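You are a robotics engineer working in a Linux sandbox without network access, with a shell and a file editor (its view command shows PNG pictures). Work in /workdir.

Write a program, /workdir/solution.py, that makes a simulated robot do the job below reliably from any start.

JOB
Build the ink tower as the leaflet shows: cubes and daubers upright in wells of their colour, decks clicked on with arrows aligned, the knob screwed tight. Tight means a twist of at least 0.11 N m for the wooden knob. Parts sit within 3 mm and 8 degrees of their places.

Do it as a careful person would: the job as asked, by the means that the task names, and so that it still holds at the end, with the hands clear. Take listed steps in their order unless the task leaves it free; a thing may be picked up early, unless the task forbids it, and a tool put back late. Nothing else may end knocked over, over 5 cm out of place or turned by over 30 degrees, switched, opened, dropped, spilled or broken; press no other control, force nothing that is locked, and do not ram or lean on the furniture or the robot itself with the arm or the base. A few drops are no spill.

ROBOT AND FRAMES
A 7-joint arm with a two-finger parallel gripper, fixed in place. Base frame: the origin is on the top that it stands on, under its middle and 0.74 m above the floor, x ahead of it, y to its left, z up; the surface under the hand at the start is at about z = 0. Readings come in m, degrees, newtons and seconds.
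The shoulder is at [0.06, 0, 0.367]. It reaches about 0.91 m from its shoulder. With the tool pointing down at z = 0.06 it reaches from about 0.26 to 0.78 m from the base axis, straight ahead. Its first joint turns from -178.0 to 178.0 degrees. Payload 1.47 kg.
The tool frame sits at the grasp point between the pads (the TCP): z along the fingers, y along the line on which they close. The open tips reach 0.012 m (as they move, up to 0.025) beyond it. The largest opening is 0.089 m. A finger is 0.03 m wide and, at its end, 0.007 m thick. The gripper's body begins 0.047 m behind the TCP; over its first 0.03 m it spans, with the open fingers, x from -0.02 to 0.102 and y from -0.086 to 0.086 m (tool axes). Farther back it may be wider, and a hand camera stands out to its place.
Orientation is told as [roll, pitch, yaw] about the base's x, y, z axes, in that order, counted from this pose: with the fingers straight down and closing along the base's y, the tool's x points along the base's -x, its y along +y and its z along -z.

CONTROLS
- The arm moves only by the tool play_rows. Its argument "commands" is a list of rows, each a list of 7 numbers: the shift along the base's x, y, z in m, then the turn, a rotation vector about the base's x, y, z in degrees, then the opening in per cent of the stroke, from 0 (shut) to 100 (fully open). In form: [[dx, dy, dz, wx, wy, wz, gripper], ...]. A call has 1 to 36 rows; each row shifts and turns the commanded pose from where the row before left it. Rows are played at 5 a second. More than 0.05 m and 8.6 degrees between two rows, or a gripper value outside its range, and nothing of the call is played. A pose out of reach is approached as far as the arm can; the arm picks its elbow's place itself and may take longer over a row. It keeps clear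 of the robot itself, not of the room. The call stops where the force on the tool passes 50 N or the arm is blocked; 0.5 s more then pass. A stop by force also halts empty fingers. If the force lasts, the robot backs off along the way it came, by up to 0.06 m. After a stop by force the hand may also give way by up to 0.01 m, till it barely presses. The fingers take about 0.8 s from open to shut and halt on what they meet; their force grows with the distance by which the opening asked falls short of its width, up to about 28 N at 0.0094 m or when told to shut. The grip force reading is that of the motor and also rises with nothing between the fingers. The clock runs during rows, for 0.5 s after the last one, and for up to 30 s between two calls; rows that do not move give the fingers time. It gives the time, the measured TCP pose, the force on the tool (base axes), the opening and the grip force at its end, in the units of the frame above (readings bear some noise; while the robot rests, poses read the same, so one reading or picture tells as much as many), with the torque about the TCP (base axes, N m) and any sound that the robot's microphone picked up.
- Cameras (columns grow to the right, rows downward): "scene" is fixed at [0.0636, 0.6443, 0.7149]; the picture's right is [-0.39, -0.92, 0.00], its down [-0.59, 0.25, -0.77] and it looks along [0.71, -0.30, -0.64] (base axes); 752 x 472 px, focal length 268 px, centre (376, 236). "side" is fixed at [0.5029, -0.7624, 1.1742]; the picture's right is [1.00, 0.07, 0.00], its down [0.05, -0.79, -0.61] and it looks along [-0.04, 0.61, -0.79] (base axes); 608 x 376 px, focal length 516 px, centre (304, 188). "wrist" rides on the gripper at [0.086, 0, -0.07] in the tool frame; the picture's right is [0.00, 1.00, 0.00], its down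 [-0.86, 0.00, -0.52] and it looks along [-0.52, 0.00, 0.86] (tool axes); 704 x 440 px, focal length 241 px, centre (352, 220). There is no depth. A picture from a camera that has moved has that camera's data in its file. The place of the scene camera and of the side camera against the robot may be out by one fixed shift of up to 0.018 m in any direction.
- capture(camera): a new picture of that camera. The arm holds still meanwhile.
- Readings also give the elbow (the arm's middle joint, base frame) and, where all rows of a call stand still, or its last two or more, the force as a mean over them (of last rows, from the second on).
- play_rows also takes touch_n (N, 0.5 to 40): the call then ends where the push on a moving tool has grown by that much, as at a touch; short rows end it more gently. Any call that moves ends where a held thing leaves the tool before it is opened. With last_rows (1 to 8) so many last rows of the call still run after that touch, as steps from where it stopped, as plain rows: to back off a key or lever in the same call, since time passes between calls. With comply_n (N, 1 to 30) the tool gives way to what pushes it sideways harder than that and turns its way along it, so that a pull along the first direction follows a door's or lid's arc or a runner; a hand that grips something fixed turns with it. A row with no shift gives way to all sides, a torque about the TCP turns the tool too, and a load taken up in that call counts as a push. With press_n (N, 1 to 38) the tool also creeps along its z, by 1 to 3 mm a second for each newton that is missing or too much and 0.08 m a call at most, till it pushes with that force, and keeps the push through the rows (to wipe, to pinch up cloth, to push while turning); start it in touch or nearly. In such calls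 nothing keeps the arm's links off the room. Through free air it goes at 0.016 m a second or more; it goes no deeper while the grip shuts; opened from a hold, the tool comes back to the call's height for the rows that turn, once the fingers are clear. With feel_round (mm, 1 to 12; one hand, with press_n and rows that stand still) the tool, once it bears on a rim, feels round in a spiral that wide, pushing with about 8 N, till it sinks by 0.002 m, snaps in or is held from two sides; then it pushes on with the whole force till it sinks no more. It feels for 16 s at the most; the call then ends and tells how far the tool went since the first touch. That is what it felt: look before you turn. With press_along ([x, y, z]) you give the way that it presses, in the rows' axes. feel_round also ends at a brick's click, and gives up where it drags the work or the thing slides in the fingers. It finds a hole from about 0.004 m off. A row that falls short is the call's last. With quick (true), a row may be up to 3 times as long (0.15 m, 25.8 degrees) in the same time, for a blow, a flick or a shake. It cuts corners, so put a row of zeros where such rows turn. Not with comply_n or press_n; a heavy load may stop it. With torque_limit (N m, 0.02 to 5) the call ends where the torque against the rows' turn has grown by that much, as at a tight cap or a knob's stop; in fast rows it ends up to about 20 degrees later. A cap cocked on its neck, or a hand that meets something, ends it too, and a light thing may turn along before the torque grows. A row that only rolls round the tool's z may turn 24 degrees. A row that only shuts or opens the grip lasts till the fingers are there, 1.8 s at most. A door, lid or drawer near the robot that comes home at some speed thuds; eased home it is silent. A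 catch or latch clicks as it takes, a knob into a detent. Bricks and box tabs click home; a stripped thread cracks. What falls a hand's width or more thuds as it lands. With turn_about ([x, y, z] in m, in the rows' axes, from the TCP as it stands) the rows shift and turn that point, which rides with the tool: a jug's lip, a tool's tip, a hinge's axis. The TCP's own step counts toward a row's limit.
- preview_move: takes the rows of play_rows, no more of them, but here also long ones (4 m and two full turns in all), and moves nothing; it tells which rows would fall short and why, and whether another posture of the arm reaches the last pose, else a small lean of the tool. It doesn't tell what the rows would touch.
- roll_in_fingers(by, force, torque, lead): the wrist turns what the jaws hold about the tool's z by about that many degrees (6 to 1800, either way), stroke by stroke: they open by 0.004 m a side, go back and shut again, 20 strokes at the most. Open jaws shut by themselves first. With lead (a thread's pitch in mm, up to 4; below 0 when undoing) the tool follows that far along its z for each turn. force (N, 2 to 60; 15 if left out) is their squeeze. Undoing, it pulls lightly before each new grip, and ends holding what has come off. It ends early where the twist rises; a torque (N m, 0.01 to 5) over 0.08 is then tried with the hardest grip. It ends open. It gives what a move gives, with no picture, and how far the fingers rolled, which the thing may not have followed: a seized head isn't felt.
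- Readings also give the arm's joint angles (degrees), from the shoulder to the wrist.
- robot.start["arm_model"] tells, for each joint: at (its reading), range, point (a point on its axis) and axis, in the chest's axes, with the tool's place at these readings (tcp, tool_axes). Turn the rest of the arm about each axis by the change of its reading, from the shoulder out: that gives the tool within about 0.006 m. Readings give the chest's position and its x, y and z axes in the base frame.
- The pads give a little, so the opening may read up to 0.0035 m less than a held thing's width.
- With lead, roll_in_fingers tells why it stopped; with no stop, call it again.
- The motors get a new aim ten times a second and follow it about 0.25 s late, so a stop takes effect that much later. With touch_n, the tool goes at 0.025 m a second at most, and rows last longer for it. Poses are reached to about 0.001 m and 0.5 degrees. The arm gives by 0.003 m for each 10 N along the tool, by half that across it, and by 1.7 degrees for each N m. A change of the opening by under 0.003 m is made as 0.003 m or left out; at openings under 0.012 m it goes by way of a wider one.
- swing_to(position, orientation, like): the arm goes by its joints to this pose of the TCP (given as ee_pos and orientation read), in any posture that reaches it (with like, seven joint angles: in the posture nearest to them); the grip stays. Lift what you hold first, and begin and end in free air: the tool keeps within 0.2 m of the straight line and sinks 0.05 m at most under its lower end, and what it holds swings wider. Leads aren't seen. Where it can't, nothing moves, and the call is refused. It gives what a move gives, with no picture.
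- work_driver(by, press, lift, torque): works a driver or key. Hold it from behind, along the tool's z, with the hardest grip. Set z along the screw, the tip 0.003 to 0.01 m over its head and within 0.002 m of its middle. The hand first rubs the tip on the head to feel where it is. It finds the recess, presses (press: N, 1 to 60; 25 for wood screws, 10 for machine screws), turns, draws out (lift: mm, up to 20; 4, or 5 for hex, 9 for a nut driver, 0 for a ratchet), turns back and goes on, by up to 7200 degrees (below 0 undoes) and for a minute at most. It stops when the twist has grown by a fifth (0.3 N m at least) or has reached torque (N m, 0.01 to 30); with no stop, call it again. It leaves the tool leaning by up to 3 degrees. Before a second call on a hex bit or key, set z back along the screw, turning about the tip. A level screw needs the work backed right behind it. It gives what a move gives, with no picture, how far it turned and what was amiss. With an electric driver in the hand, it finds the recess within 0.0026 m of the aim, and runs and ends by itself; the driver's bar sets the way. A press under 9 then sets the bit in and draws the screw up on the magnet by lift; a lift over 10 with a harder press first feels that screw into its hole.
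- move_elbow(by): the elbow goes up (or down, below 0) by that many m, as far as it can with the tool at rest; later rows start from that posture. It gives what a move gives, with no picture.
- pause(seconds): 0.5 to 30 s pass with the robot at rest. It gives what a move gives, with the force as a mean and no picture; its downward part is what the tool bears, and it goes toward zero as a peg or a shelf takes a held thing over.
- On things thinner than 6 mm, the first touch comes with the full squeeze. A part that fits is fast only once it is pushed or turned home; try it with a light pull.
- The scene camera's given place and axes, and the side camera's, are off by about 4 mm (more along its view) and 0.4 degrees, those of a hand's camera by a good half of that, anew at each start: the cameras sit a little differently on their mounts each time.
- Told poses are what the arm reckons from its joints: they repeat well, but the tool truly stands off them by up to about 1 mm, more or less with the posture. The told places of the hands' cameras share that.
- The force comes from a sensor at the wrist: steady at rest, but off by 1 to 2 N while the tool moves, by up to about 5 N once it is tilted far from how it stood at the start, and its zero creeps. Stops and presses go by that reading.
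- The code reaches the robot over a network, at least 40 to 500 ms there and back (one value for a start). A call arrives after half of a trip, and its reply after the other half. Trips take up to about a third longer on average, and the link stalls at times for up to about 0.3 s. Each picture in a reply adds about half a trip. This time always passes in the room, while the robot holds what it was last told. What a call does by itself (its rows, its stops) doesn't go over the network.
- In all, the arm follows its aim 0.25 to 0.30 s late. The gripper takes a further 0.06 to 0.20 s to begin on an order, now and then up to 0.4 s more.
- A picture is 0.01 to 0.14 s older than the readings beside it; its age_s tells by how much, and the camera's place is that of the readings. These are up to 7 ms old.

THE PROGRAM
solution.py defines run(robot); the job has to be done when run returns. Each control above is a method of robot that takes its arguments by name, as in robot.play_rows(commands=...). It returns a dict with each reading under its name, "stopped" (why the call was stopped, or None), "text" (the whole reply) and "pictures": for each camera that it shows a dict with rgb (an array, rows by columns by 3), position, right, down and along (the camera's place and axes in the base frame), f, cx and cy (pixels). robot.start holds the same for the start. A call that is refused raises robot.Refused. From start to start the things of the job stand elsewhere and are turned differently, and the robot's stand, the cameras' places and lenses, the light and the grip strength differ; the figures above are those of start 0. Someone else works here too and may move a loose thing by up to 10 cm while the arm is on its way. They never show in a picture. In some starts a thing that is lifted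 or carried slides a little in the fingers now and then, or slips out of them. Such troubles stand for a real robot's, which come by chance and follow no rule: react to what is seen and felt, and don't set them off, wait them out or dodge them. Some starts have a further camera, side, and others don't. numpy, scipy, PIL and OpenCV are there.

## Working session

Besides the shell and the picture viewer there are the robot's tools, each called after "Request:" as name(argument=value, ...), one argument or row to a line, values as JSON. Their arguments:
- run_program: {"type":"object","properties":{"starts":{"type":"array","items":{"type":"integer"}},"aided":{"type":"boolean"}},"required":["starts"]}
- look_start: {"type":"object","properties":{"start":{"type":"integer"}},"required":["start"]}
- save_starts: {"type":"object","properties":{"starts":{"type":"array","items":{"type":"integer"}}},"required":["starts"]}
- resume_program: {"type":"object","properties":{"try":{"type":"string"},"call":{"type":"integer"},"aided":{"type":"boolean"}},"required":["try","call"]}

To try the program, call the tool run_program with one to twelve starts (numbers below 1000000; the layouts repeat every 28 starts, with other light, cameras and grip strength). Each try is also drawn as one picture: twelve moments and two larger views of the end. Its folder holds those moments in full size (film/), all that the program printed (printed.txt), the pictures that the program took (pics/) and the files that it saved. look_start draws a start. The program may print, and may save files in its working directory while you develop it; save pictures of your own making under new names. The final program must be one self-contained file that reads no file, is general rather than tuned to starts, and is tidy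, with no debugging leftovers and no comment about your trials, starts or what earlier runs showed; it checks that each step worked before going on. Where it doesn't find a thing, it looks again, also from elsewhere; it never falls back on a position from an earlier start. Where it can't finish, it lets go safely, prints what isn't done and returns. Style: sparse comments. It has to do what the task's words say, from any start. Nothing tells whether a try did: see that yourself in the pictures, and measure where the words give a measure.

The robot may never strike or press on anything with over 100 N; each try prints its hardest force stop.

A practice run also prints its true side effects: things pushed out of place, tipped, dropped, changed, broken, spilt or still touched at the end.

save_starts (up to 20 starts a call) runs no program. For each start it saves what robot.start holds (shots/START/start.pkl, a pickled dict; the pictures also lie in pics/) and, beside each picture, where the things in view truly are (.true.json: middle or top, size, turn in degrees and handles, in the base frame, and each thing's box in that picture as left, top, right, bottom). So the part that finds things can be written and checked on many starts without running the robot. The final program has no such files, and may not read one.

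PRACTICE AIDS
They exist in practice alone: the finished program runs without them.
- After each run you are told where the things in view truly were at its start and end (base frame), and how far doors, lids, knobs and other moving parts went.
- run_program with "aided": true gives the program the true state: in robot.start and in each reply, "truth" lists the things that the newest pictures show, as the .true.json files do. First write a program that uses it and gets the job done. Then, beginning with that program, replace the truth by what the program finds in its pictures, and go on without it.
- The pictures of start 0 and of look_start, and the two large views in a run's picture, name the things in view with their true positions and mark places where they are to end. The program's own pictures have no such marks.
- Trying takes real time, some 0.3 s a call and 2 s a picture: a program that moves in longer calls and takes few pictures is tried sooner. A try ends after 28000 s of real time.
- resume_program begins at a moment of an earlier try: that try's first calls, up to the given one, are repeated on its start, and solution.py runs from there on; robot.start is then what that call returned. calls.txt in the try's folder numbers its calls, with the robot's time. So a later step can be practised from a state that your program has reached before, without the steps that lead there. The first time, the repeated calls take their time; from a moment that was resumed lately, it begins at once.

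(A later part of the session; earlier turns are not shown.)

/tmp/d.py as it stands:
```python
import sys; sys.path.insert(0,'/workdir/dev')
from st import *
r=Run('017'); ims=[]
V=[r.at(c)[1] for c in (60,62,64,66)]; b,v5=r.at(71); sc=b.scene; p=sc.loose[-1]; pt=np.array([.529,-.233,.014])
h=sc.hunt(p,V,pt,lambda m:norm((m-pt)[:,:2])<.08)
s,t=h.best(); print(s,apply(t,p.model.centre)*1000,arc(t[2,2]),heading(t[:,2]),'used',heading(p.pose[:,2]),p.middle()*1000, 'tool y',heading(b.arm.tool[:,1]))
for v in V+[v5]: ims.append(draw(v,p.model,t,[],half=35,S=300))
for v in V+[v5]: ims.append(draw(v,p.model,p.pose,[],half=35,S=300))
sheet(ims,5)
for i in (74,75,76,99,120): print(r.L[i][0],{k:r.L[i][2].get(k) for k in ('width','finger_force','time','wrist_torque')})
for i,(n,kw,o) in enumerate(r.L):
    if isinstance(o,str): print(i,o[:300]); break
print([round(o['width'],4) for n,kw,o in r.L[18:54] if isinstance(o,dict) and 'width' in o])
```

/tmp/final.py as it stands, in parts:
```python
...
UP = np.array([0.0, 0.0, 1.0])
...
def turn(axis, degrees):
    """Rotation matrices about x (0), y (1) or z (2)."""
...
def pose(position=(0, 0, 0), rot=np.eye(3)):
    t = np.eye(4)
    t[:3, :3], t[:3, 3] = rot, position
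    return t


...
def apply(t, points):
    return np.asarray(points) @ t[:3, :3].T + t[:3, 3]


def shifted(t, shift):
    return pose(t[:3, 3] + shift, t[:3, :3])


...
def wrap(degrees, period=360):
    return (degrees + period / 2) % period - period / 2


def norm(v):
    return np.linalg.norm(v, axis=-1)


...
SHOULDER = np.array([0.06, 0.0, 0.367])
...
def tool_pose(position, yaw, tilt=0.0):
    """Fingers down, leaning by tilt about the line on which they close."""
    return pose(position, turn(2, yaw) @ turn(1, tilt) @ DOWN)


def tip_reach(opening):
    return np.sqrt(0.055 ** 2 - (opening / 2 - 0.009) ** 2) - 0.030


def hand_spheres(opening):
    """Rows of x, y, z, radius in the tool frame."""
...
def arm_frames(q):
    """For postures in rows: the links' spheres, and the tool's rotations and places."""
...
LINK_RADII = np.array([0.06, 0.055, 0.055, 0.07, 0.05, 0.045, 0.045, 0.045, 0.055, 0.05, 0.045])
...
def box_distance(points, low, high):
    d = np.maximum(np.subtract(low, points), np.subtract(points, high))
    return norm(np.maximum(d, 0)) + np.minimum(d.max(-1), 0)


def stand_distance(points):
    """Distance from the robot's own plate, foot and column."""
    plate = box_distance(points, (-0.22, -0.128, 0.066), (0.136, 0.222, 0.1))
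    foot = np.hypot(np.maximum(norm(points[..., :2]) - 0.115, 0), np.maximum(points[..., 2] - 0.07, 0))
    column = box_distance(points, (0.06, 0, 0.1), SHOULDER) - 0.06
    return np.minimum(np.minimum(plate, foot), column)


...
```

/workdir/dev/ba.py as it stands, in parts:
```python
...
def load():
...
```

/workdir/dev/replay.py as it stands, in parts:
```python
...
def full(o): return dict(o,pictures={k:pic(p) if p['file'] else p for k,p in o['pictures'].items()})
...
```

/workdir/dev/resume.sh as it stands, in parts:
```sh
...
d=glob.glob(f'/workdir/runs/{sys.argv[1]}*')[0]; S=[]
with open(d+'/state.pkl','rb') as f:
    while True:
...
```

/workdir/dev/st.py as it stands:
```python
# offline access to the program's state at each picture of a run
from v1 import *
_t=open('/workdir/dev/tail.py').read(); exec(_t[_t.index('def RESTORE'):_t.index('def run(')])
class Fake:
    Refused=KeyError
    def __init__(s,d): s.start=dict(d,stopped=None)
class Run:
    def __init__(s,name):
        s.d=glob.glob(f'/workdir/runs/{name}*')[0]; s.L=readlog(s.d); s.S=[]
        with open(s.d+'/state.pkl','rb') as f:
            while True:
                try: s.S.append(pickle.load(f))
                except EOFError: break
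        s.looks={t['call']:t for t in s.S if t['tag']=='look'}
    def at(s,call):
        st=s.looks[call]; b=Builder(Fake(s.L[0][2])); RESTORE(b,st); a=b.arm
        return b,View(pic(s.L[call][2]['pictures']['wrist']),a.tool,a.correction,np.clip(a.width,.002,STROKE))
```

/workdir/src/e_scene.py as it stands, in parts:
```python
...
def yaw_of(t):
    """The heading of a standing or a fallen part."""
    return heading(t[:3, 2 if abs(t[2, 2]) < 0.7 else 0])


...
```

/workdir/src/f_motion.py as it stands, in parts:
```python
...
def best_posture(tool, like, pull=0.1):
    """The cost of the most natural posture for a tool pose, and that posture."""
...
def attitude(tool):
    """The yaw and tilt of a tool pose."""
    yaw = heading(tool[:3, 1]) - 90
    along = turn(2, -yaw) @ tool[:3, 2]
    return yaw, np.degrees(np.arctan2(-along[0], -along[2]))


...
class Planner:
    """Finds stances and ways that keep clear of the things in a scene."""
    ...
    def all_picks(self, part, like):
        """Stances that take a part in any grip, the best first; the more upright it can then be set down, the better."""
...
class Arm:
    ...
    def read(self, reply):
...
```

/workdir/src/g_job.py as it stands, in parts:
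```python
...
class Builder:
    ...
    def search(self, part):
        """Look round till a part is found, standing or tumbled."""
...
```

```bash
cd /workdir; tail -n 80 runs/032_start320/my.txt | cut -c1-170; cat dev/tail.py | head -80
```

```text
      play [ 59.8 400.5  45. ] [-0.    0.06 -0.05] 0.0319 [-0.6, 0.6, 0.4] {'touch_n': 6}  
      play [ 59.4 400.1 123.2] [-0.4  -0.34  0.15] 0.0319 [-0.4, 0.7, 0.0]   
   seat cost 90
      swing [ 58.9  400.35 223.35] [-89.   0.] [ 90.  -4.   0. 140.   0.  44.  -1.] dq 2 225.2  
      swing [327.29 132.14 138.37] [-259.   -0.] [ 26.  -8.   0. 164.   0.  25. 105.] dq 1 228.2  
   in hand [ 0.02 -0.03 -0.07] share 0.97 0.0319
   tower [ 0.11  0.04 -0.19] z 0.12 yaw -0.03 share 0.89
      play [326.9 131.3 119.5] [-0.42 -0.27  0.28] 0.0319 [-0.4, 0.5, 0.2]   
      play [327.2 131.2  63.3] [-0.12 -0.37  0.08] 0.0319 [-0.4, 0.6, -0.1] {'touch_n': 5}  
   in hand [-0.01 -0.04 -0.06] share 0.93 0.0319
   tower [-0.12  0.08 -0.12] z 0.00 yaw -0.03 share 0.83
      play [326.8 132.1  57.3] [-0.55  0.14  0.18] 0.0319 [-0.3, 0.3, 0.2]   
      play [327.8 131.5  55.2] [ 0.03 -0.03 -0.72] 0.0319 [-0.3, 0.4, 0.4]   
   aligned [ 0.59 -0.16  7.1 ]
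      play [327.4 131.7  48.1] [0. 0. 0.] 0.0319 [-0.4, 0.6, 0.6] {'touch_n': 4} stopped in row 7: the force on the tool changed by as much as was aske 
   touched [ 0.19  0.04 -0.  ] tool frame [ 0.   -0.19]
      play [327.4 131.7  48.1] [-0.37  0.17  0.  ] 0.0399 [-0.5, 0.5, 0.4]   
      play [327.7 131.4 132.9] [-0.07 -0.13 -0.2 ] 0.0399 [-0.5, 0.7, 0.3]   
   tower [-0.13 -0.21  0.19] z 0.19 yaw -0.02 share 0.82
   verify [ 0.12 -0.43  0.  ] yaw 0.0 score 0.95 share 0.56
== cube deck call 121 time 243.4
   pick cube deck cost 76 [-139.   -0.] [37.06 32.72 60.  ] 
      swing [169.4  322.21 105.  ] [-139.   -0.] [ 71.   6.  -0. 156.   0.  18.  30.] dq 3 249.7  
      play [169.5 322.6 104.9] [ 0.1   0.39 -0.1 ] 0.0567 [-0.1, 0.6, 0.1]   
      confirm cube deck score 0.19 share 0.00 [ -5.14 -12.67]
!! TROUBLE the cube deck is not where it was seen call 124
      swing [132.74 291.05 220.  ] [-236.   -0.] [ 76. -24.   0. 159.   0.  45. 132.] dq 2 255.2  
      found cube deck 0.98 [0.12 0.21 0.  ]
   search cube deck []
   pick teal cube cost 189 [-102.  -15.] [ 5.65 27.53 85.  ] aside
      swing [ 23.99 294.53 114.94] [-102.  -15.] [ 95.   5.  -0. 152.   7.  38.  11.] dq 4 270.9  
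      play [ 24.2 294.8 115.6] [0.21 0.27 0.66] 0.0827 [-0.3, 0.6, 0.3]   
   seen [ 1.02 -0.1   0.  ]
      play [ 24.3 288.6  98.4] [ 0.25 -0.28  0.46] 0.058 [-0.3, 0.5, 0.4]   
      play [ 19.  266.9  29.9] [-0.41  0.01 -0.04] 0.058 [-0.3, 0.6, 0.4] {'touch_n': 7}  
      play [ 19.  266.7  30.1] [-0.41 -0.19  0.16] 0.0437 [-0.3, 0.4, 0.4]   
      play [ 19.8 270.6  41.4] [-0.39  0.02  0.06] 0.0437 [-0.4, 0.7, 0.0] {'touch_n': 6}  
      play [ 25.3 294.6 115.6] [0.09 0.22 0.66] 0.0437 [-0.4, 0.6, -0.1]   
   set down [0.02 0.35 0.03] [-90. -13.] lean 2
      swing [ 20.   348.37 120.76] [-90. -13.] [ 96.  10.  -0. 142.   2.  41.   4.] dq 2 286.5  
      play [ 20.2 348.2  30.6] [0. 0. 0.] 0.0437 [-0.1, 0.5, 0.1] {'touch_n': 3} stopped in row 32: the force on the tool changed by as much as was ask 
   rested [ 0.2  -0.17 -0.16]
      play [ 20.2 348.3  30.6] [ 0.2  -0.07 -0.  ] 0.0571 [0.0, 0.5, 0.2]   
      play [ 20.  348.3 121.2] [-0.   -0.07  0.6 ] 0.0571 [-0.1, 0.4, 0.2]   
      play [ 19.9 348.3 121.1] [-0.1  -0.07  0.5 ] 0.0888 [-0.1, 0.3, 0.2]   
      swing [ 52.84 316.88 110.4 ] [-215.    0.] [ 91.   2.   0. 160.  -0.  18. 127.] dq 7 302.7  
      confirm cube deck score -1.00 share 0.00 [0. 0.]
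      swing [ 44.45 371.81  80.4 ] [-127.   -0.] [ 92.  15.   0. 149.  -0.  16.  40.] dq 1 305.8  
      swing [ 43.83 372.04 130.09] [-127.   -0.] [ 93.   5.  -0. 149.   0.  25.  40.] dq 1 307.6  
      swing [-10.74 365.35  80.4 ] [-39.  -0.] [101.  15.  -0. 149.   0.  16. -40.] dq 3 310.0  
      swing [ -6.21 309.96 110.4 ] [49.  0.] [ 102.    2.   -0.  160.    0.   18. -127.] dq 8 313.6  
      hunt teal cube 4 flat 0.0747 0 free 0.0748 1 False [ 19.97 340.28  10.47] like 0.97
      swing [ 95.64 275.5  155.59] [26. -0.] [  83.  -17.   -0.  167.   -0.   29. -123.] dq 0 326.4  
      swing [106.76 273.83 155.59] [-62.  -0.] [ 80. -17.   0. 167.   0.  29. -38.] dq 1 329.7  
      swing [165.38 257.03 155.59] [-150.   -0.] [ 68. -17.  -0. 167.  -0.  29.  38.] dq 2 332.7  
      swing [181.93 266.19 185.59] [-238.   -0.] [ 65. -20.   0. 163.   0.  37. 123.] dq 1 336.1  
      hunt cube deck 4 flat 0.2070 0 free 0.1990 2 False [122.36 214.2   24.5 ] like 0.95
      swing [183.   265.7  185.59] [-238.   -0.] [ 65. -20.  -0. 163.  -0.  37. 123.] dq 1 348.9  
      swing [166.43 256.6  155.59] [-150.    0.] [ 67. -17.   0. 167.   0.  29.  38.] dq 0 352.3  
      swing [107.93 273.63 155.59] [-62.   0.] [ 80. -17.  -0. 167.  -0.  29. -38.] dq 2 355.4  
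      swing [ 96.84 275.34 155.59] [26. -0.] [  82.  -17.    0.  167.    0.   29. -123.] dq 0 358.9  
      hunt cube deck 4 flat 0.2163 0 free 0.2127 1 False [122.3 213.7  24.5] like 0.94
      swing [ 96.84 275.34 155.59] [26.  0.] [  82.  -17.    0.  167.    0.   29. -123.] dq 0 373.0  
      swing [107.98 273.62 155.59] [-62.   0.] [ 80. -17.   0. 167.   0.  29. -38.] dq 1 376.3  
      swing [166.58 256.53 155.59] [-150.    0.] [ 67. -17.  -0. 167.  -0.  29.  38.] dq 3 379.2  
      swing [183.2  265.61 185.59] [-238.   -0.] [ 65. -20.  -0. 163.  -0.  37. 123.] dq 1 382.5  
      hunt cube deck 4 flat 0.2073 0 free 0.1994 0 False [122.08 213.94  24.5 ] like 0.95
!! TROUBLE there is no way to take the cube deck call 174
!! TROUBLE there is no way to take the cube deck call 174
!! TROUBLE there is no way to take the cube deck call 174
!! TROUBLE there is no way to take the cube deck call 174
!! TROUBLE there is no way to take the cube deck call 174
!! TROUBLE there is no way to take the cube deck call 174
!! TROUBLE there is no way to take the cube deck call 174
!! TROUBLE there is no way to take the cube deck call 174
!! TROUBLE there is no way to take the cube deck call 174
!! TROUBLE there is no way to take the cube deck call 174
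!! TROUBLE there is no way to take the cube deck call 174
      swing [185.82 272.34 360.  ] [-238.    0.] [ 65. -35.   0. 143.   0.  72. 123.] dq 1 414.5  
END real 781 cpu 143 calls 176


import time as _time, traceback as _tb, pickle as _pk, os as _os
np.set_printoptions(precision=2, suppress=True, linewidth=250)
_F = []
def LOG(*a):
    if not _F: _F.append(open('my.txt', 'w'))
    print(*a, file=_F[0], flush=True)
_run = run
_R, _B = [], []
def NCALL(): return len(_R[0].log) - 1
def SNAP(tag):
    b = _B[0]; sc, arm = b.scene, b.arm
    st = dict(tag=tag, call=NCALL(), corr=arm.correction, held=arm.held and arm.held.name, grasp=arm.grasp, aim=arm.aim, opening=arm.opening,
              table=sc.table, tumbled=[p.name for p in sc.loose if p.tumbled], placed=b.placed and b.placed.name, offsets=list(arm.offsets), tool=arm.tool, width=arm.width, q=arm.q, poses={p.name: (p.pose, p.last_seen) for p in [sc.tower] + sc.loose}, back=[t for _, t in sc.backdrop],
              own={k: v for k, v in vars(b).items() if k not in ('scene', 'planner', 'arm') and isinstance(v, (np.ndarray, float, int, type(None)))})
    with open('state.pkl', 'ab') as f: _pk.dump(st, f)
_init, _look, _install = Builder.__init__, Arm.look, Builder.install
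def _i(self, robot): _B.append(self); _init(self, robot)
def _l(self):
    v = _look(self); SNAP('look'); return v
def _in(self, part): SNAP('install'); return _install(self, part)
Builder.__init__, Arm.look, Builder.install = _i, _l, _in
def RESTORE(b, st):
    sc, arm = b.scene, b.arm
    for p in list(sc.loose):
        if p.name not in st['poses']: sc.build_in(p)
    for p in [sc.tower] + sc.loose:
        p.pose, p.last_seen = st['poses'][p.name]
        if p.name == st['held']: arm.held = p
    sc.backdrop = [(backdrop_model(), t) for t in st['back']]
    arm.correction, arm.grasp, arm.aim, arm.opening, arm.tool, arm.width, arm.q = (st[k] for k in ('corr', 'grasp', 'aim', 'opening', 'tool', 'width', 'q'))
    arm.offsets = st.get('offsets', [])
    vars(b).update(st['own']); sc.table = st['own'].get('table', st.get('table'))
    for p in sc.loose: p.tumbled = p.name in st.get('tumbled', ())
    b.placed = next((p for p in sc.loose if p.name == st.get('placed')), None)
def run(robot):
    _R.append(Recorder(robot)); t0 = _time.time()
    try: (globals().get('EXTRA') or _run)(_R[0])
    except SystemExit: pass
    except Exception: LOG(_tb.format_exc()); print(_tb.format_exc()[-300:])
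    LOG('END real %.0f cpu %.0f calls %d' % (_time.time() - t0, _time.process_time(), NCALL()))
```

View /workdir/runs/032_start320/film.png

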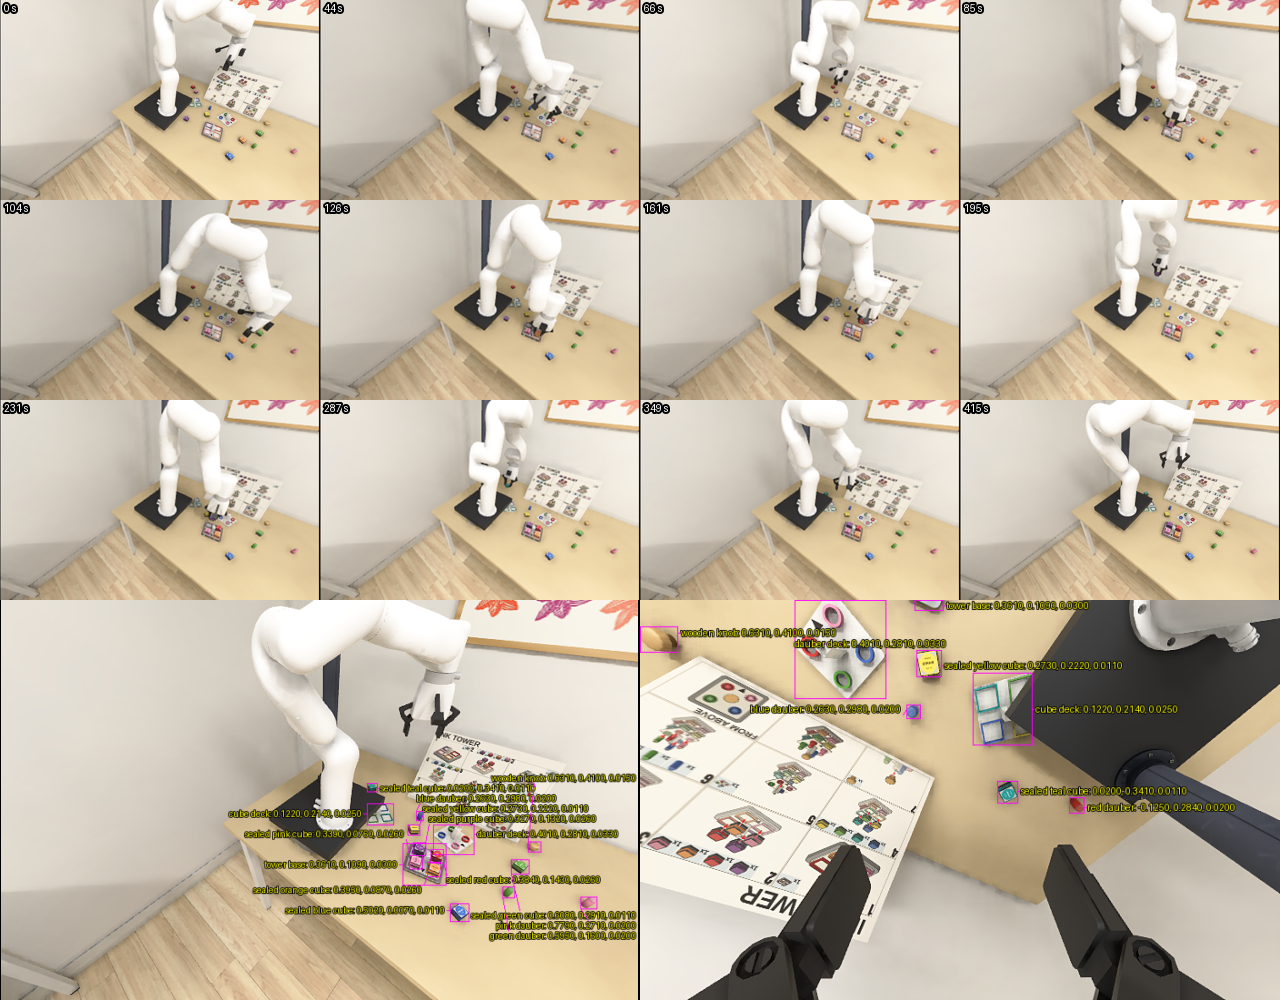

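```bash
cd /workdir/dev; export OMP_NUM_THREADS=1 OPENBLAS_NUM_THREADS=1; cat v1.py | head -40; cat > moved.py <<'P'
import glob,re
import numpy as np
out=[]
for f in sorted(glob.glob('/workdir/runs/0[23]*/my.txt')):
    L=open(f).read().split('\n')
    if not any('calibrated' in l for l in L): continue
    for i,l in enumerate(L):
        if 'is not where it was seen' in l or 'proper hold' in l:
            name=re.search(r'(?:TROUBLE the|hold of the) (.*?)(?: is not| call)',l).group(1)
            nxt=next((m for m in L[i:i+60] if ('found '+name in m) or ('hunt '+name in m)),'')
            prev=next((m for m in L[i::-1] if 'swing' in m),'')
            print(f.split('/')[-2],name,'|',prev.strip()[:32],'->',nxt.strip()[-48:])
P
python moved.py
```

```text
from dl import *; core(globals())
base=deck_model(['pink','orange','red','purple'],15,51,59)
def toolof(o): return pose(o['ee_pos'],Rotation.from_euler('xyz',o['orientation'],degrees=True).as_matrix()@DOWN)
M={'tower base':base,'cube deck':deck_model(['yellow','green','teal','blue'],5,41,49),'dauber deck':deck_model(['pink','red','green','blue'],5,56,66,True),'wooden knob':knob_model()}
for i in INKS: M[i+' cube']=cube_model(i)
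for i in ('pink','red','green','blue'): M[i+' dauber']=dauber_model(i)
def tp(t): return pose((*t['centre'][:2],0),turn(2,t['yaw']))
if __name__=='__main__':
  ims=[]
  for s in (0,10):
    L=readlog(f'../runs/005_start{s}'); T=truth(s); V=[]; t0=time.time()
    for n,kw,o in L:
        if 'ee_pos' in o: last=o
        if n=='capture': V.append(View(pic(o['pictures']['wrist']),tool=toolof(last)))
    print(time.time()-t0); t0=time.time()
    for sub in (V[5:],V[6:],V[4:],V[5:8]):
        C,t=calibrate(sub,base,tp(T['tower base']))
        print(s,C[:3,3]*1000,Rotation.from_matrix(C[:3,:3]).as_rotvec(degrees=True),t[:3,3]*1000,heading(t[:3,0]),T['tower base']['centre'],time.time()-t0)
    C,t=calibrate(V[5:],base,tp(T['tower base']))
    for v in V: v.camera=v.told@C
    for n,m in M.items():
        out=[]
        for v in V[4:]:
            g=tp(T[n])
            if v.sees(m,g)<.9 or norm(v.camera[:3,3]-g[:3,3])>.3: continue
            t,sh=v.fit(m,g,(9,9,9,0,0,20)); out.append('%s %.1f (%.2f)'%((t[:3,3]-g[:3,3])*1000,wrap(heading(t[:3,0])-T[n]['yaw']),sh))
            if len(out)==1 and s==10 or n=='tower base' and len(out)==2: ims.append(draw(v,m,t,half=m.radius*1500,S=400))
        if out: print(n,' | '.join(out))
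  sheet(ims,4)
020_start61 fingers did not get a proper hold of the blue cube | swing [  63.49 -642.49  123.05]  -> 
021_start69 fingers did not get a proper hold of the purple cube | swing [120.33 359.92 123.05] [-6 -> 
022_start101 fingers did not get a proper hold of the pink cube | swing [462.35  20.87 123.05] [34 -> 
022_start102 fingers did not get a proper hold of the red cube | swing [214.71  69.82 121.29] [-1 -> 
022_start105 fingers did not get a proper hold of the pink cube | swing [ 243.04 -271.45  123.05]  -> 
023_start109 fingers did not get a proper hold of the orange cube | swing [ 448.38 -233.27  123.05]  -> 
024_start68 tower base | swing [362.19 109.23 110.  ] [-2 -> 
024_start68 fingers did not get a proper hold of the knob | swing [304.39 172.03 205.34] [-7 -> 
024_start68 fingers did not get a proper hold of the knob | swing [306.57 163.97 217.98] [-2 -> 
024_start68 fingers did not get a proper hold of the knob | swing [303.83 171.89 205.27] [-7 -> 
024_start68 fingers did not get a proper hold of the knob | swing [306.35 163.89 217.44] [-2 -> 
024_start68 fingers did not get a proper hold of the knob | swing [304.71 169.71 203.9 ] [-7 -> 
024_start68 fingers did not get a proper hold of the knob | swing [304.93 169.86 203.23] [-7 -> 
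024_start68 fingers did not get a proper hold of the knob | swing [303.15 171.79 204.95] [-7 -> 
024_start71 pink cube | swing [294.96 585.43 123.05] [-3 ->  0.0462 3 False [295.68 586.4   10.47] like 0.83
024_start71 pink cube | swing [295.68 586.4  123.05] [-2 ->  0.0405 1 False [295.61 586.65  10.47] like 0.83
024_start71 pink cube | swing [295.61 586.65 123.05] [-3 ->  0.0434 0 False [295.45 586.55  10.47] like 0.82
024_start71 pink cube | swing [295.45 586.55 123.05] [-2 ->  0.0489 2 False [295.48 586.34  10.47] like 0.87
024_start71 pink cube | swing [295.48 586.34 123.05] [-3 ->  0.0433 3 False [295.3  586.17  10.47] like 0.83
024_start71 pink cube | swing [295.3  586.17 123.05] [-2 ->  0.0400 1 False [295.93 586.53  10.47] like 0.84
024_start71 pink cube | swing [295.93 586.53 123.05] [-3 ->  0.0483 1 False [295.27 586.55  10.47] like 0.85
024_start71 pink cube | swing [295.27 586.55 123.05] [-2 ->  0.0489 2 False [295.28 586.64  10.47] like 0.88
024_start71 pink cube | swing [295.28 586.64 123.05] [-3 ->  0.0395 2 False [295.49 586.39  10.47] like 0.83
024_start71 pink cube | swing [295.49 586.39 123.05] [-2 ->  0.0419 3 False [295.37 586.73  10.47] like 0.85
024_start71 pink cube | swing [295.37 586.73 123.05] [-3 ->  0.0473 3 False [295.49 586.38  10.47] like 0.86
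024_start71 pink cube | swing [295.49 586.38 123.05] [-2 -> 
024_start72 fingers did not get a proper hold of the orange cube | swing [ 319.39 -434.92  123.05]  -> 
029_start216 fingers did not get a proper hold of the dauber deck | swing [ 393.23 -334.03  143.  ]  -> 
030_start274 fingers did not get a proper hold of the pink cube | swing [374.03 -16.   123.05] [30 -> 
030_start283 fingers did not get a proper hold of the green cube | swing [ 737.89 -156.7   123.05]  -> 
030_start289 cube deck | swing [ 244.62 -200.94  135.  ]  -> 2460 0 False [ 274.94 -155.47   24.5 ] like 0.92
031_start293 fingers did not get a proper hold of the purple cube | swing [132.43 300.71  91.07] [-9 -> 
031_start299 fingers did not get a proper hold of the knob | swing [ 135.18 -533.85  126.67]  -> 
031_start300 fingers did not get a proper hold of the red cube | swing [795.65 300.13 120.65] [-1 -> 
031_start301 fingers did not get a proper hold of the orange cube | swing [ 291.2  -476.23  123.05]  -> 
032_start302 fingers did not get a proper hold of the orange cube | swing [ 149.06 -331.12  123.05]  -> 
032_start304 fingers did not get a proper hold of the orange cube | swing [ 410.18 -516.61  123.05]  -> 
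032_start305 fingers did not get a proper hold of the yellow cube | swing [252.71  28.07 116.29] [-2 -> 
032_start316 tower base | swing [ 321.83 -248.54  110.  ]  -> found tower base 0.78 [ 0.36 -0.34 -0.  ]
032_start316 tower base | swing [ 348.32 -303.22  200.  ]  -> 
032_start320 cube deck | swing [169.4  322.21 105.  ] [-1 -> found cube deck 0.98 [0.12 0.21 0.  ]
032_start346 fingers did not get a proper hold of the yellow cube | swing [271.96 538.73 123.05] [-2 -> 
```

```bash
cd /workdir/dev; export OMP_NUM_THREADS=1 OPENBLAS_NUM_THREADS=1; cat > near.py <<'P'
from st import *
import time
R=Run('032_start320'); call=max(R.looks); b,v=R.at(call); sc=b.scene
allp={p.name:p for p in sc.loose}
for name in ('teal cube','red dauber','knob','cube deck','dauber deck'):
    p=allp[name]; sc.loose=[p]; p.tumbled=False; sc.tower.pose=pose((0.5,0,0)); sc.backdrop=[]
    for side,f in (('left',lambda d:(0.04,0.222+d)),('front',lambda d:(0.136+d,0.1)),('right',lambda d:(0.04,-0.128-d)),('front0',lambda d:(0.136+d,0.0))):
        row=[]
        for d in (0.05,0.035,0.02,0.005,-0.01,-0.025):
            p.pose=pose((*f(d),0),turn(2,20))
            k=Planner(sc).all_picks(p,b.arm.q)
            row.append('%4.0f/%3.0f'%(k[0].cost,attitude(k[0].tool)[1]) if k else '    -   ')
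        print(name.ljust(12),side.ljust(7),' '.join(row),flush=True)
P
timeout 560 python near.py
```

```text
teal cube    left      67/-15  137/-25  202/-33  319/-40     -        -   
teal cube    front     81/-15  142/-25  220/-33  328/ 54     -        -   
teal cube    right     92/-15  154/-25  237/-25     -        -        -   
teal cube    front0   112/-25  147/-25  207/-33     -        -        -   
red dauber   left      85/ -0   74/-15  149/-25  219/ 47     -        -   
red dauber   front     68/-15  102/-15  130/-33  231/ 54     -        -   
red dauber   right     61/-15   94/-15  163/-33     -        -        -   
red dauber   front0   114/-15   92/-25  117/-33     -        -        -   
knob         left      60/ -0   70/-15  104/-25  188/-33     -        -   
knob         front     86/-15   93/-25  115/-33  207/-40     -        -   
knob         right     62/-15   88/-15  119/-25     -        -        -   
knob         front0    67/-25   85/-25  102/-33  193/-33     -        -   
cube deck    left      70/-15  148/-15  213/ 54     -        -        -   
cube deck    front     89/-25  170/-25  230/ 54     -        -        -   
cube deck    right    108/-15  200/-47     -        -        -        -   
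cube deck    front0   119/-25     -        -        -        -        -   
dauber deck  left      69/-15  146/-15  240/ 54     -        -        -   
dauber deck  front     90/-25  175/-25  259/ 54     -        -        -   
dauber deck  right     96/-15  204/-47     -        -        -        -   
dauber deck  front0   122/-25     -        -        -        -        -   
```

```bash
cd /workdir/dev; export OMP_NUM_THREADS=1 OPENBLAS_NUM_THREADS=1; cat > moved2.py <<'P'
from v1 import *
tot=0; near=0
def edge(p): return box_distance(np.r_[p[:2],0.08],(-0.22,-0.128,-1),(0.136,0.222,1))
for d in sorted(glob.glob('/workdir/runs/0[23]*')):
    if not os.path.exists(d+'/state.pkl'): continue
    if 'calibrated' not in open(d+'/my.txt').read(): continue
    S=[]
    with open(d+'/state.pkl','rb') as f:
        while True:
            try: S.append(pickle.load(f))
            except EOFError: break
    tot+=1; last={}; touched=set(); first=None
    for s in S:
        if s['held']: touched.add(s['held'])
        if first is None and s['tag']=='install': first=[edge(p[0][:3,3]) for n,p in s['poses'].items() if p[0] is not None]
        for n,(p,ls) in s['poses'].items():
            if p is None: continue
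            if n in last and n not in touched and norm((p-last[n])[:2,3])>0.012:
                print(d.split('/')[-1],n.ljust(14),s['call'],last[n][:2,3].round(3),p[:2,3].round(3),'%.0f mm'%(1000*norm((p-last[n])[:2,3])),'dyaw %.0f'%wrap(yaw_of(p)-yaw_of(last[n])),'edge %.0f -> %.0f'%(1000*edge(last[n][:3,3]),1000*edge(p[:3,3])),'r %.2f'%norm(p[:2,3]-SHOULDER[:2]))
            last[n]=p
    if first: near+=sum(e<0.105 for e in first)
print(tot,near/tot)
P
python moved2.py
```

```text
020_start60 tower base     31 [ 0.15 -0.22] [ 0.15 -0.27] 53 mm dyaw -0 edge 90 -> 142 r 0.28
020_start61 blue cube      236 [ 0.06 -0.64] [ 0.09 -0.57] 80 mm dyaw -95 edge 514 -> 440 r 0.57
021_start64 green dauber   499 [ 0.67 -0.35] [ 0.69 -0.35] 15 mm dyaw 0 edge 579 -> 592 r 0.72
021_start65 pink dauber    49 [ 0.11 -0.45] [ 0.17 -0.43] 59 mm dyaw -0 edge 320 -> 307 r 0.45
021_start65 pink dauber    53 [ 0.18 -0.43] [ 0.11 -0.45] 70 mm dyaw -0 edge 309 -> 321 r 0.45
021_start69 cube deck      25 [0.39 0.43] [0.42 0.49] 62 mm dyaw 3 edge 335 -> 391 r 0.61
022_start101 pink cube      41 [0.46 0.02] [0.53 0.04] 72 mm dyaw 5 edge 326 -> 397 r 0.47
022_start102 red cube       89 [0.21 0.07] [0.23 0.14] 71 mm dyaw 83 edge 73 -> 97 r 0.22
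022_start105 pink cube      42 [ 0.24 -0.27] [ 0.24 -0.2 ] 74 mm dyaw -92 edge 179 -> 122 r 0.27
023_start109 orange cube    65 [ 0.45 -0.23] [ 0.39 -0.2 ] 63 mm dyaw 175 edge 330 -> 268 r 0.39
023_start110 teal cube      68 [0.17 0.03] [0.18 0.05] 17 mm dyaw -19 edge 39 -> 41 r 0.13
023_start111 blue dauber    38 [ 0.37 -0.15] [ 0.36 -0.16] 15 mm dyaw -0 edge 238 -> 231 r 0.35
023_start111 blue dauber    40 [ 0.36 -0.16] [ 0.37 -0.15] 12 mm dyaw 0 edge 231 -> 235 r 0.34
023_start114 pink dauber    112 [ 0.28 -0.55] [ 0.27 -0.55] 14 mm dyaw 0 edge 445 -> 441 r 0.59
023_start115 knob           17 [ 0.66 -0.25] [ 0.67 -0.26] 13 mm dyaw -0 edge 535 -> 544 r 0.66
024_start68 tower base     15 [0.36 0.11] [0.28 0.1 ] 79 mm dyaw 2 edge 226 -> 148 r 0.25
024_start68 tower base     35 [0.28 0.1 ] [0.32 0.11] 40 mm dyaw 0 edge 146 -> 184 r 0.28
024_start72 orange cube    64 [ 0.32 -0.43] [ 0.37 -0.35] 98 mm dyaw 5 edge 358 -> 328 r 0.47
024_start72 tower base     497 [ 0.22 -0.23] [ 0.29 -0.26] 79 mm dyaw -0 edge 129 -> 202 r 0.35
024_start73 green dauber   407 [ 0.43 -0.63] [ 0.44 -0.64] 12 mm dyaw -0 edge 584 -> 597 r 0.75
029_start200 tower base     31 [ 0.15 -0.22] [ 0.15 -0.27] 53 mm dyaw 0 edge 91 -> 142 r 0.28
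029_start207 tower base     31 [0.27 0.12] [0.31 0.13] 47 mm dyaw 0 edge 129 -> 174 r 0.28
029_start216 dauber deck    277 [ 0.39 -0.33] [ 0.35 -0.42] 93 mm dyaw -2 edge 330 -> 362 r 0.51
029_start224 green dauber   27 [ 0.72 -0.12] [ 0.71 -0.11] 17 mm dyaw 0 edge 587 -> 574 r 0.66
029_start224 knob           357 [ 0.8  -0.01] [0.8  0.01] 15 mm dyaw 0 edge 664 -> 659 r 0.73
030_start274 pink cube      43 [ 0.37 -0.02] [ 0.42 -0.1 ] 98 mm dyaw 90 edge 238 -> 284 r 0.37
030_start289 cube deck      141 [ 0.24 -0.2 ] [ 0.28 -0.15] 55 mm dyaw 2 edge 131 -> 142 r 0.27
030_start290 tower base     50 [0.28 0.  ] [ 0.34 -0.  ] 55 mm dyaw -0 edge 149 -> 204 r 0.28
030_start290 red cube       154 [ 0.89 -0.36] [0.06 0.25] 1023 mm dyaw 129 edge 783 -> 30 r 0.25
031_start291 tower base     31 [0.27 0.12] [0.31 0.13] 47 mm dyaw -0 edge 129 -> 174 r 0.28
031_start293 purple cube    118 [0.13 0.23] [0.15 0.33] 101 mm dyaw 180 edge 7 -> 105 r 0.34
031_start294 teal cube      241 [ 0.18 -0.09] [0.39 0.14] 308 mm dyaw 114 edge 45 -> 251 r 0.35
031_start297 knob           17 [ 0.26 -0.41] [ 0.26 -0.42] 12 mm dyaw -0 edge 307 -> 320 r 0.47
031_start299 knob           384 [ 0.14 -0.53] [ 0.15 -0.62] 88 mm dyaw 70 edge 406 -> 493 r 0.63
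031_start300 red cube       82 [0.8 0.3] [0.8  0.25] 55 mm dyaw -179 edge 672 -> 668 r 0.78
031_start300 blue dauber    104 [0.56 0.3 ] [0.55 0.31] 13 mm dyaw -0 edge 433 -> 425 r 0.58
031_start300 red cube       108 [0.8  0.25] [0.65 0.19] 167 mm dyaw -46 edge 668 -> 511 r 0.62
031_start301 orange cube    61 [ 0.29 -0.48] [ 0.38 -0.51] 93 mm dyaw 92 edge 381 -> 450 r 0.60
032_start302 orange cube    63 [ 0.15 -0.33] [ 0.15 -0.26] 72 mm dyaw 90 edge 204 -> 133 r 0.28
032_start304 orange cube    77 [ 0.41 -0.52] [ 0.48 -0.54] 74 mm dyaw -5 edge 476 -> 538 r 0.69
032_start305 yellow cube    156 [0.24 0.04] [0.24 0.1 ] 62 mm dyaw 93 edge 102 -> 104 r 0.21
032_start312 tower base     32 [ 0.15 -0.22] [ 0.15 -0.27] 53 mm dyaw 0 edge 91 -> 143 r 0.28
032_start316 tower base     15 [ 0.32 -0.25] [ 0.35 -0.3 ] 61 mm dyaw 1 edge 221 -> 275 r 0.42
032_start316 tower base     17 [ 0.35 -0.3 ] [ 0.36 -0.34] 39 mm dyaw 1 edge 275 -> 311 r 0.46
032_start318 tower base     31 [0.28 0.01] [ 0.34 -0.  ] 55 mm dyaw -0 edge 149 -> 204 r 0.28
032_start320 knob           17 [0.64 0.41] [0.63 0.41] 12 mm dyaw 0 edge 540 -> 528 r 0.70
032_start320 cube deck      129 [0.13 0.29] [0.12 0.21] 76 mm dyaw 4 edge 67 -> -8 r 0.22
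032_start346 tower base     49 [0.29 0.  ] [0.34 0.  ] 54 mm dyaw 0 edge 150 -> 204 r 0.28
032_start346 yellow cube    201 [0.27 0.54] [0.24 0.49] 56 mm dyaw 1 edge 345 -> 289 r 0.52
79 1.9113924050632911
```

```bash
cd /workdir/dev; export OMP_NUM_THREADS=1 OPENBLAS_NUM_THREADS=1; cat dl.py | head -30
```

```text
import sys,pickle,glob,json,time,os,re
sys.path.insert(0,'/workdir')
import numpy as np,cv2
np.set_printoptions(precision=2,suppress=True,linewidth=170)
def core(g):
    g.setdefault('LOG',lambda *a:None); g.setdefault('NCALL',lambda:0)
    src=''.join(open(f).read() for f in sorted(glob.glob('/workdir/src/*.py')))
    open('/tmp/core_%d.py'%os.getpid(),'w').write(src); exec(compile(src,'/tmp/core_%d.py'%os.getpid(),'exec'),g)
def readlog(d):
    out=[]
    with open(d+'/log.pkl','rb') as f:
        while True:
            try: out.append(pickle.load(f))
            except EOFError: break
    files={}
    for f in sorted(glob.glob(d+'/pics/*.png'),key=lambda f:int(os.path.basename(f).split('_')[0])): files.setdefault(f[:-4].split('_')[-1],[]).append(f)
    for n,kw,o in out:
        if isinstance(o,dict):
            for k,p in o['pictures'].items():
                p['file']=files[k].pop(0) if files.get(k) else None
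    return out
def pic(p):
    return p if p['rgb'] is not None else dict(p,rgb=cv2.imread(p['file'])[...,::-1])
def truth(s):
    th={}
    for f in glob.glob(f'/workdir/shots/{s%28}/pics/*.true.json')+glob.glob(f'/workdir/shots/{s%28+28}/pics/*.true.json'):
        for t in json.load(open(f))['things']: th[t['name'].replace('sealed ','')]=t
    return th
def draw(view,model,t,others=(),half=80,S=480,col=(255,0,255)):
    c=view.project(t[:3,:3]@model.centre+t[:3,3])[0]; k=S/(2*half)
--
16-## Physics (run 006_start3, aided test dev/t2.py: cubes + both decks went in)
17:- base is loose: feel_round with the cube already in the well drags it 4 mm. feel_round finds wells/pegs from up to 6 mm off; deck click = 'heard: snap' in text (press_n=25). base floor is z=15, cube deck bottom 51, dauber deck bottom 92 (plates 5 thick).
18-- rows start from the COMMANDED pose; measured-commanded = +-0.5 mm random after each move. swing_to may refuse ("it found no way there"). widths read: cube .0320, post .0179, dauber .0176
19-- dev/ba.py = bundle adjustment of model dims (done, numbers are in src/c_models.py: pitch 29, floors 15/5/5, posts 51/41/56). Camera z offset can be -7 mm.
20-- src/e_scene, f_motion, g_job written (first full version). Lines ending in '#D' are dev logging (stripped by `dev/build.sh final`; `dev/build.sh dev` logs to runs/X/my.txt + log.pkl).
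--
26-- Added (17:10 UTC): screw, swing with several split points, make_room (early aside), skew cube grips, fallen leans, finish(). Next: run 10, 0, 1 and look at drops.
27:- 17:40: tower base may be moved by the other person near the stand -> site_tower() shifts it (hardest_seat/tower_shifts); dev/p3.py tests it offline.
28-- run 015 (start 10): first complete unaided build; base shifted 6 cm by site_tower -> 'side effects: none'.
29-- run 016 (0: knob false slides + slip, lying knob not pickable; 43: tower measure share too low, refusals; 49: cube slipped out over its well, lies askew on rim)
30-- swing_to refuses only WITH a held part when the wrist has to unflip (q5 ~180 -> 0); never with an empty hand. Plan: no flipped wrist at all + Cartesian fallback.
```

```bash
cd /workdir/dev; export OMP_NUM_THREADS=1 OPENBLAS_NUM_THREADS=1; cat > near2.py <<'P'
from st import *
# how far under the plate can the finger tips get, for each tilt and opening
like=np.array([0,0,0,150,0,20,0.])
for side,f,out in (('left',lambda d:(0.04,0.222+d),90),('front',lambda d:(0.136+d,0.1),0),('right',lambda d:(0.04,-0.128-d),-90)):
  for opening,ztip in ((0.05,0.003),(0.032,0.018),(0.0,0.006)):
    balls=hand_spheres(opening); row=[]
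    for tilt in (33,47,54,60,66,72,78,84):
        best=None
        for d in np.arange(0.04,-0.08,-0.005):
            ok=None
            for dy in (0,15,-15,30,-30,45,-45):
              for sg,yaw in ((1,out),(-1,out+180)):
                tool=tool_pose((*f(d),0),yaw+dy,sg*tilt)
                tool=shifted(tool,-tool[:3,2]*(tip_reach(opening)-0.006))
                P=apply(tool,balls[:,:3]); low=(P[:,2]-balls[:,3]); fin=balls[:,3]<0.008
                tool=shifted(tool,UP*(ztip-low[fin].min())); P=apply(tool,balls[:,:3])
                if (P[:,2]-balls[:,3])[~fin].min()<0.003 or (stand_distance(P)-balls[:,3]).min()<0.018: continue
                c,q=best_posture(tool,like)
                if c<400 and (arm_frames(q[None])[0][0,:,2]-LINK_RADII).min()>0.005: ok=(d,sg,dy,c); break
              if ok: break
            if ok: best=ok
        row.append('%3.0f(%+d,%3d,%3.0f)'%(best[0]*1000,*best[1:]) if best else '       -       ')
    print(side.ljust(6),opening,' '.join(row),flush=True)
P
timeout 560 python near2.py
```

```text
left   0.05  10(+1,  0, 66)   0(+1,  0, 53)  -5(+1,  0, 47) -10(+1,  0, 44) -15(+1,  0, 43)        -               -               -       
left   0.032  20(+1,  0, 38)  15(+1,  0, 38)  15(+1,  0, 37)  15(+1,  0, 36)  10(+1,  0, 35)  10(+1,  0, 35)  10(+1,  0, 34)        -       
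left   0.0  15(+1,  0, 53)   5(+1,  0, 37)   0(+1,  0, 36)  -5(+1,  0, 36) -10(+1,  0, 35) -20(+1,  0, 41)        -               -       
front  0.05  10(+1,  0, 67)   0(+1,  0, 59)  -5(+1,  0, 54) -10(+1,  0, 53) -10(+1,  0, 44)        -               -               -       
front  0.032  20(+1,  0, 57)  15(+1,  0, 44)  15(+1,  0, 44)  15(+1,  0, 43)  10(+1,  0, 43)  10(+1,  0, 43)  10(+1,  0, 43)        -       
front  0.0  15(+1,  0, 56)   5(+1,  0, 43)   0(+1,  0, 43)  -5(+1,  0, 44) -10(+1,  0, 44) -20(+1,  0, 51)        -               -       
right  0.05  20(+1,  0, 67)  15(+1, 15, 42)  10(+1, 15, 39)  10(+1, 15, 39)  10(+1, 15, 39)        -               -               -       
right  0.032  20(+1,  0, 42)  20(+1,  0, 40)  20(+1,  0, 39)  20(+1,  0, 38)  15(+1,  0, 37)  15(+1,  0, 36)  15(+1,  0, 35)        -       
right  0.0  15(+1,  0, 55)  15(+1,  0, 38)  15(+1,  0, 38)  15(+1,  0, 37)  10(+1,-45, 38)  10(+1,  0, 36)        -               -       
```

```bash
cd /workdir/dev; export OMP_NUM_THREADS=1 OPENBLAS_NUM_THREADS=1; cat > odds.py <<'P'
from v1 import *
rng=np.random.default_rng(0)
def edge(p): return box_distance(np.c_[p[:,:2],np.full(len(p),0.08)],(-0.22,-0.128,-1),(0.136,0.222,1))
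lay={}
for d in sorted(glob.glob('/workdir/runs/0[23]*')):
    if not os.path.exists(d+'/state.pkl'): continue
    with open(d+'/state.pkl','rb') as f:
        while True:
            try: s=pickle.load(f)
            except EOFError: break
            if s['tag']=='install' and len(s['poses'])==16 and all(p[0] is not None for p in s['poses'].values()):
                lay[int(d.split('start')[-1])%28]={n:p[0][:2,3] for n,p in s['poses'].items()}; break
print(len(lay))
E={'small':[],'deck':[],'base':[]}; far=[]
for L in lay.values():
    for n,p in L.items():
        a=rng.uniform(0,7,4000); r=rng.uniform(.05,.1,4000); q=p+np.c_[np.cos(a),np.sin(a)]*r[:,None]
        k='deck' if 'deck' in n else 'base' if 'base' in n else 'small'
        ok=norm(q)>(0.115+(0.06 if k!='small' else 0.02))
        E[k].append(np.where(ok,edge(q),1)); far.append(norm(q-SHOULDER[:2]))
tot=sum(len(v) for v in E.values())*4000
for k,v in E.items():
    v=np.concatenate(v); print(k,[(t,'%.2f%%'%(24*(v<t/1000).sum()/tot)) for t in (30,20,5,-5,-15,-30)])
far=np.concatenate(far); print([(t,'%.2f%%'%(24*(far>t).mean())) for t in (.8,.83,.85,.87,.9)])
P
python odds.py
```

```text
28
small [(30, '0.58%'), (20, '0.44%'), (5, '0.25%'), (-5, '0.15%'), (-15, '0.09%'), (-30, '0.03%')]
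deck [(30, '0.04%'), (20, '0.02%'), (5, '0.01%'), (-5, '0.00%'), (-15, '0.00%'), (-30, '0.00%')]
base [(30, '0.00%'), (20, '0.00%'), (5, '0.00%'), (-5, '0.00%'), (-15, '0.00%'), (-30, '0.00%')]
[(0.8, '0.51%'), (0.83, '0.24%'), (0.85, '0.14%'), (0.87, '0.07%'), (0.9, '0.01%')]
```

```bash
cd /workdir; for s in 312 346 316; do echo "#### $s"; grep -n "TROUBLE" runs/032_start$s/my.txt; done; grep -n -B32 -A3 "does not go into" runs/032_start312/my.txt | cut -c1-150
```

```text
#### 312
227:!! TROUBLE the cube deck does not go into its place call 168
#### 346
13:!! TROUBLE the views of the tower base disagree call 17
19:!! TROUBLE the views of the tower base disagree call 25
216:!! TROUBLE the fingers did not get a proper hold of the yellow cube call 186
422:!! TROUBLE the dauber deck does not go into its place call 333
#### 316
11:!! TROUBLE the tower base is not where it was seen call 13
15:!! TROUBLE the tower base is not where it was seen call 15
109:!! TROUBLE the red cube has slid too far in the fingers call 89
133:!! TROUBLE the red cube slipped out of the fingers call 115
290:!! TROUBLE the green cube slipped out of the fingers call 238
342:!! TROUBLE the teal cube slipped out of the fingers call 282
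407:!! TROUBLE the blue cube slipped out of the fingers call 339
676:!! TROUBLE the knob does not go into its place call 530
195-      play [ 150.3 -270.1  103.3] [ 0.14 -0.27  0.  ] 0.0179 [-1.0, 2.1, 6.7] {'press_n': 8}  
196-      play [ 150.3 -270.   103.3] [ 0.14 -0.17  0.  ] 0.0179 [0.1, -0.1, -0.4] {'press_n': 1.5}  
197-   pushed [ 0.2  -0.02  6.98]
198-      play [ 150.4 -270.2  103.2] [ 0.24 -0.37 -0.1 ] 0.0179 [-1.3, 4.6, 13.1] {'press_n': 14}  
199-      play [ 150.3 -270.   103.3] [ 0.14 -0.17 -0.  ] 0.0179 [0.2, -0.1, -0.2] {'press_n': 1.5}  
200-   pushed2 [ 0.2  -0.02  6.98]
201-      play [ 150.4 -269.8  115.1] [ 0.24  0.03 -0.2 ] 0.0179 [0.1, -0.2, -0.7] {'touch_n': 6}  
202-      play [ 150. -269.  176.] [-0.16  0.83 -0.32] 0.0179 [0.0, -0.2, -0.7]   
203-   seat cost 3
204-      swing [ 207.21 -253.52  186.32] [46. -0.] [-60. -20.  -0. 163.  -0.  37.  74.] dq 2 298.7  
205-   in hand [ 0.01  0.17 -0.14] share 0.77 0.0179
206-   tower [-0.3  -0.22  0.17] z -0.01 yaw -0.05 share 0.77
207-   well pink cube 0.37
208-   well orange cube 0.36
209-   well red cube 0.24
210-   well purple cube 0.23
211-      play [ 150.  -269.7  169.4] [-0.07  0.41 -0.09] 0.0179 [0.0, -0.1, -0.6]   
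212-      play [ 150.3 -270.3  112.7] [ 0.23 -0.19 -0.79] 0.0179 [0.0, 0.2, -0.4] {'touch_n': 5}  
213-   in hand [ 0.04  0.18 -0.15] share 0.84 0.0179
214-      play [ 149.8 -269.9  107.6] [ 0.19  0.14 -0.5 ] 0.0179 [0.0, 0.0, -0.5]   
215-      play [ 149.7 -269.7  106.1] [ 0.09  0.64 -0.89] 0.0179 [0.1, -0.1, -0.7]   
216-   aligned [-0.1   0.5   9.61]
217-      play [ 150.  -270.1  103.3] [0. 0. 0.] 0.0179 [0.2, 0.0, 0.1] {'touch_n': 4} stopped in row 4: the force on the tool changed by as much as w
218-   touched [0.2  0.1  6.81] tool frame [-0.19 -0.06]
219-      play [ 150.  -270.2  103.3] [0.39 0.14 0.  ] 0.0179 [-0.7, 2.5, 7.1] {'press_n': 8}  
220-      play [ 150.  -270.1  103.3] [0.39 0.24 0.  ] 0.0179 [0.0, 0.0, -0.4] {'press_n': 1.5}  
221-   pushed [0.2  0.1  6.81]
222-      play [ 150.1 -270.3  103.3] [ 0.49  0.04 -0.  ] 0.0179 [-1.4, 4.5, 13.0] {'press_n': 14}  
223-      play [ 150.1 -270.1  103.3] [ 0.49  0.24 -0.  ] 0.0179 [0.1, 0.0, -0.3] {'press_n': 1.5}  
224-   pushed2 [0.3  0.1  6.81]
225-      play [ 149.5 -270.2  115.2] [-0.11  0.14 -0.1 ] 0.0179 [0.0, 0.0, -0.3] {'touch_n': 6}  
226-      play [ 149.1 -270.1  176.1] [-0.51  0.24 -0.39] 0.0179 [0.1, -0.1, -0.7]   
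227:!! TROUBLE the cube deck does not go into its place call 168
228-   set down [ 0.32 -0.32  0.05] [60. -0.] lean 0
229-      swing [ 320.14 -319.78  135.5 ] [60. -0.] [-51.  10.  -0. 141.   0.  29.  69.] dq 1 329.6  
230-      play [ 319.7 -320.6   45.3] [0. 0. 0.] 0.0179 [-0.1, 0.0, 0.4] {'touch_n': 3} stopped in row 32: the force on the tool changed by as much as
```

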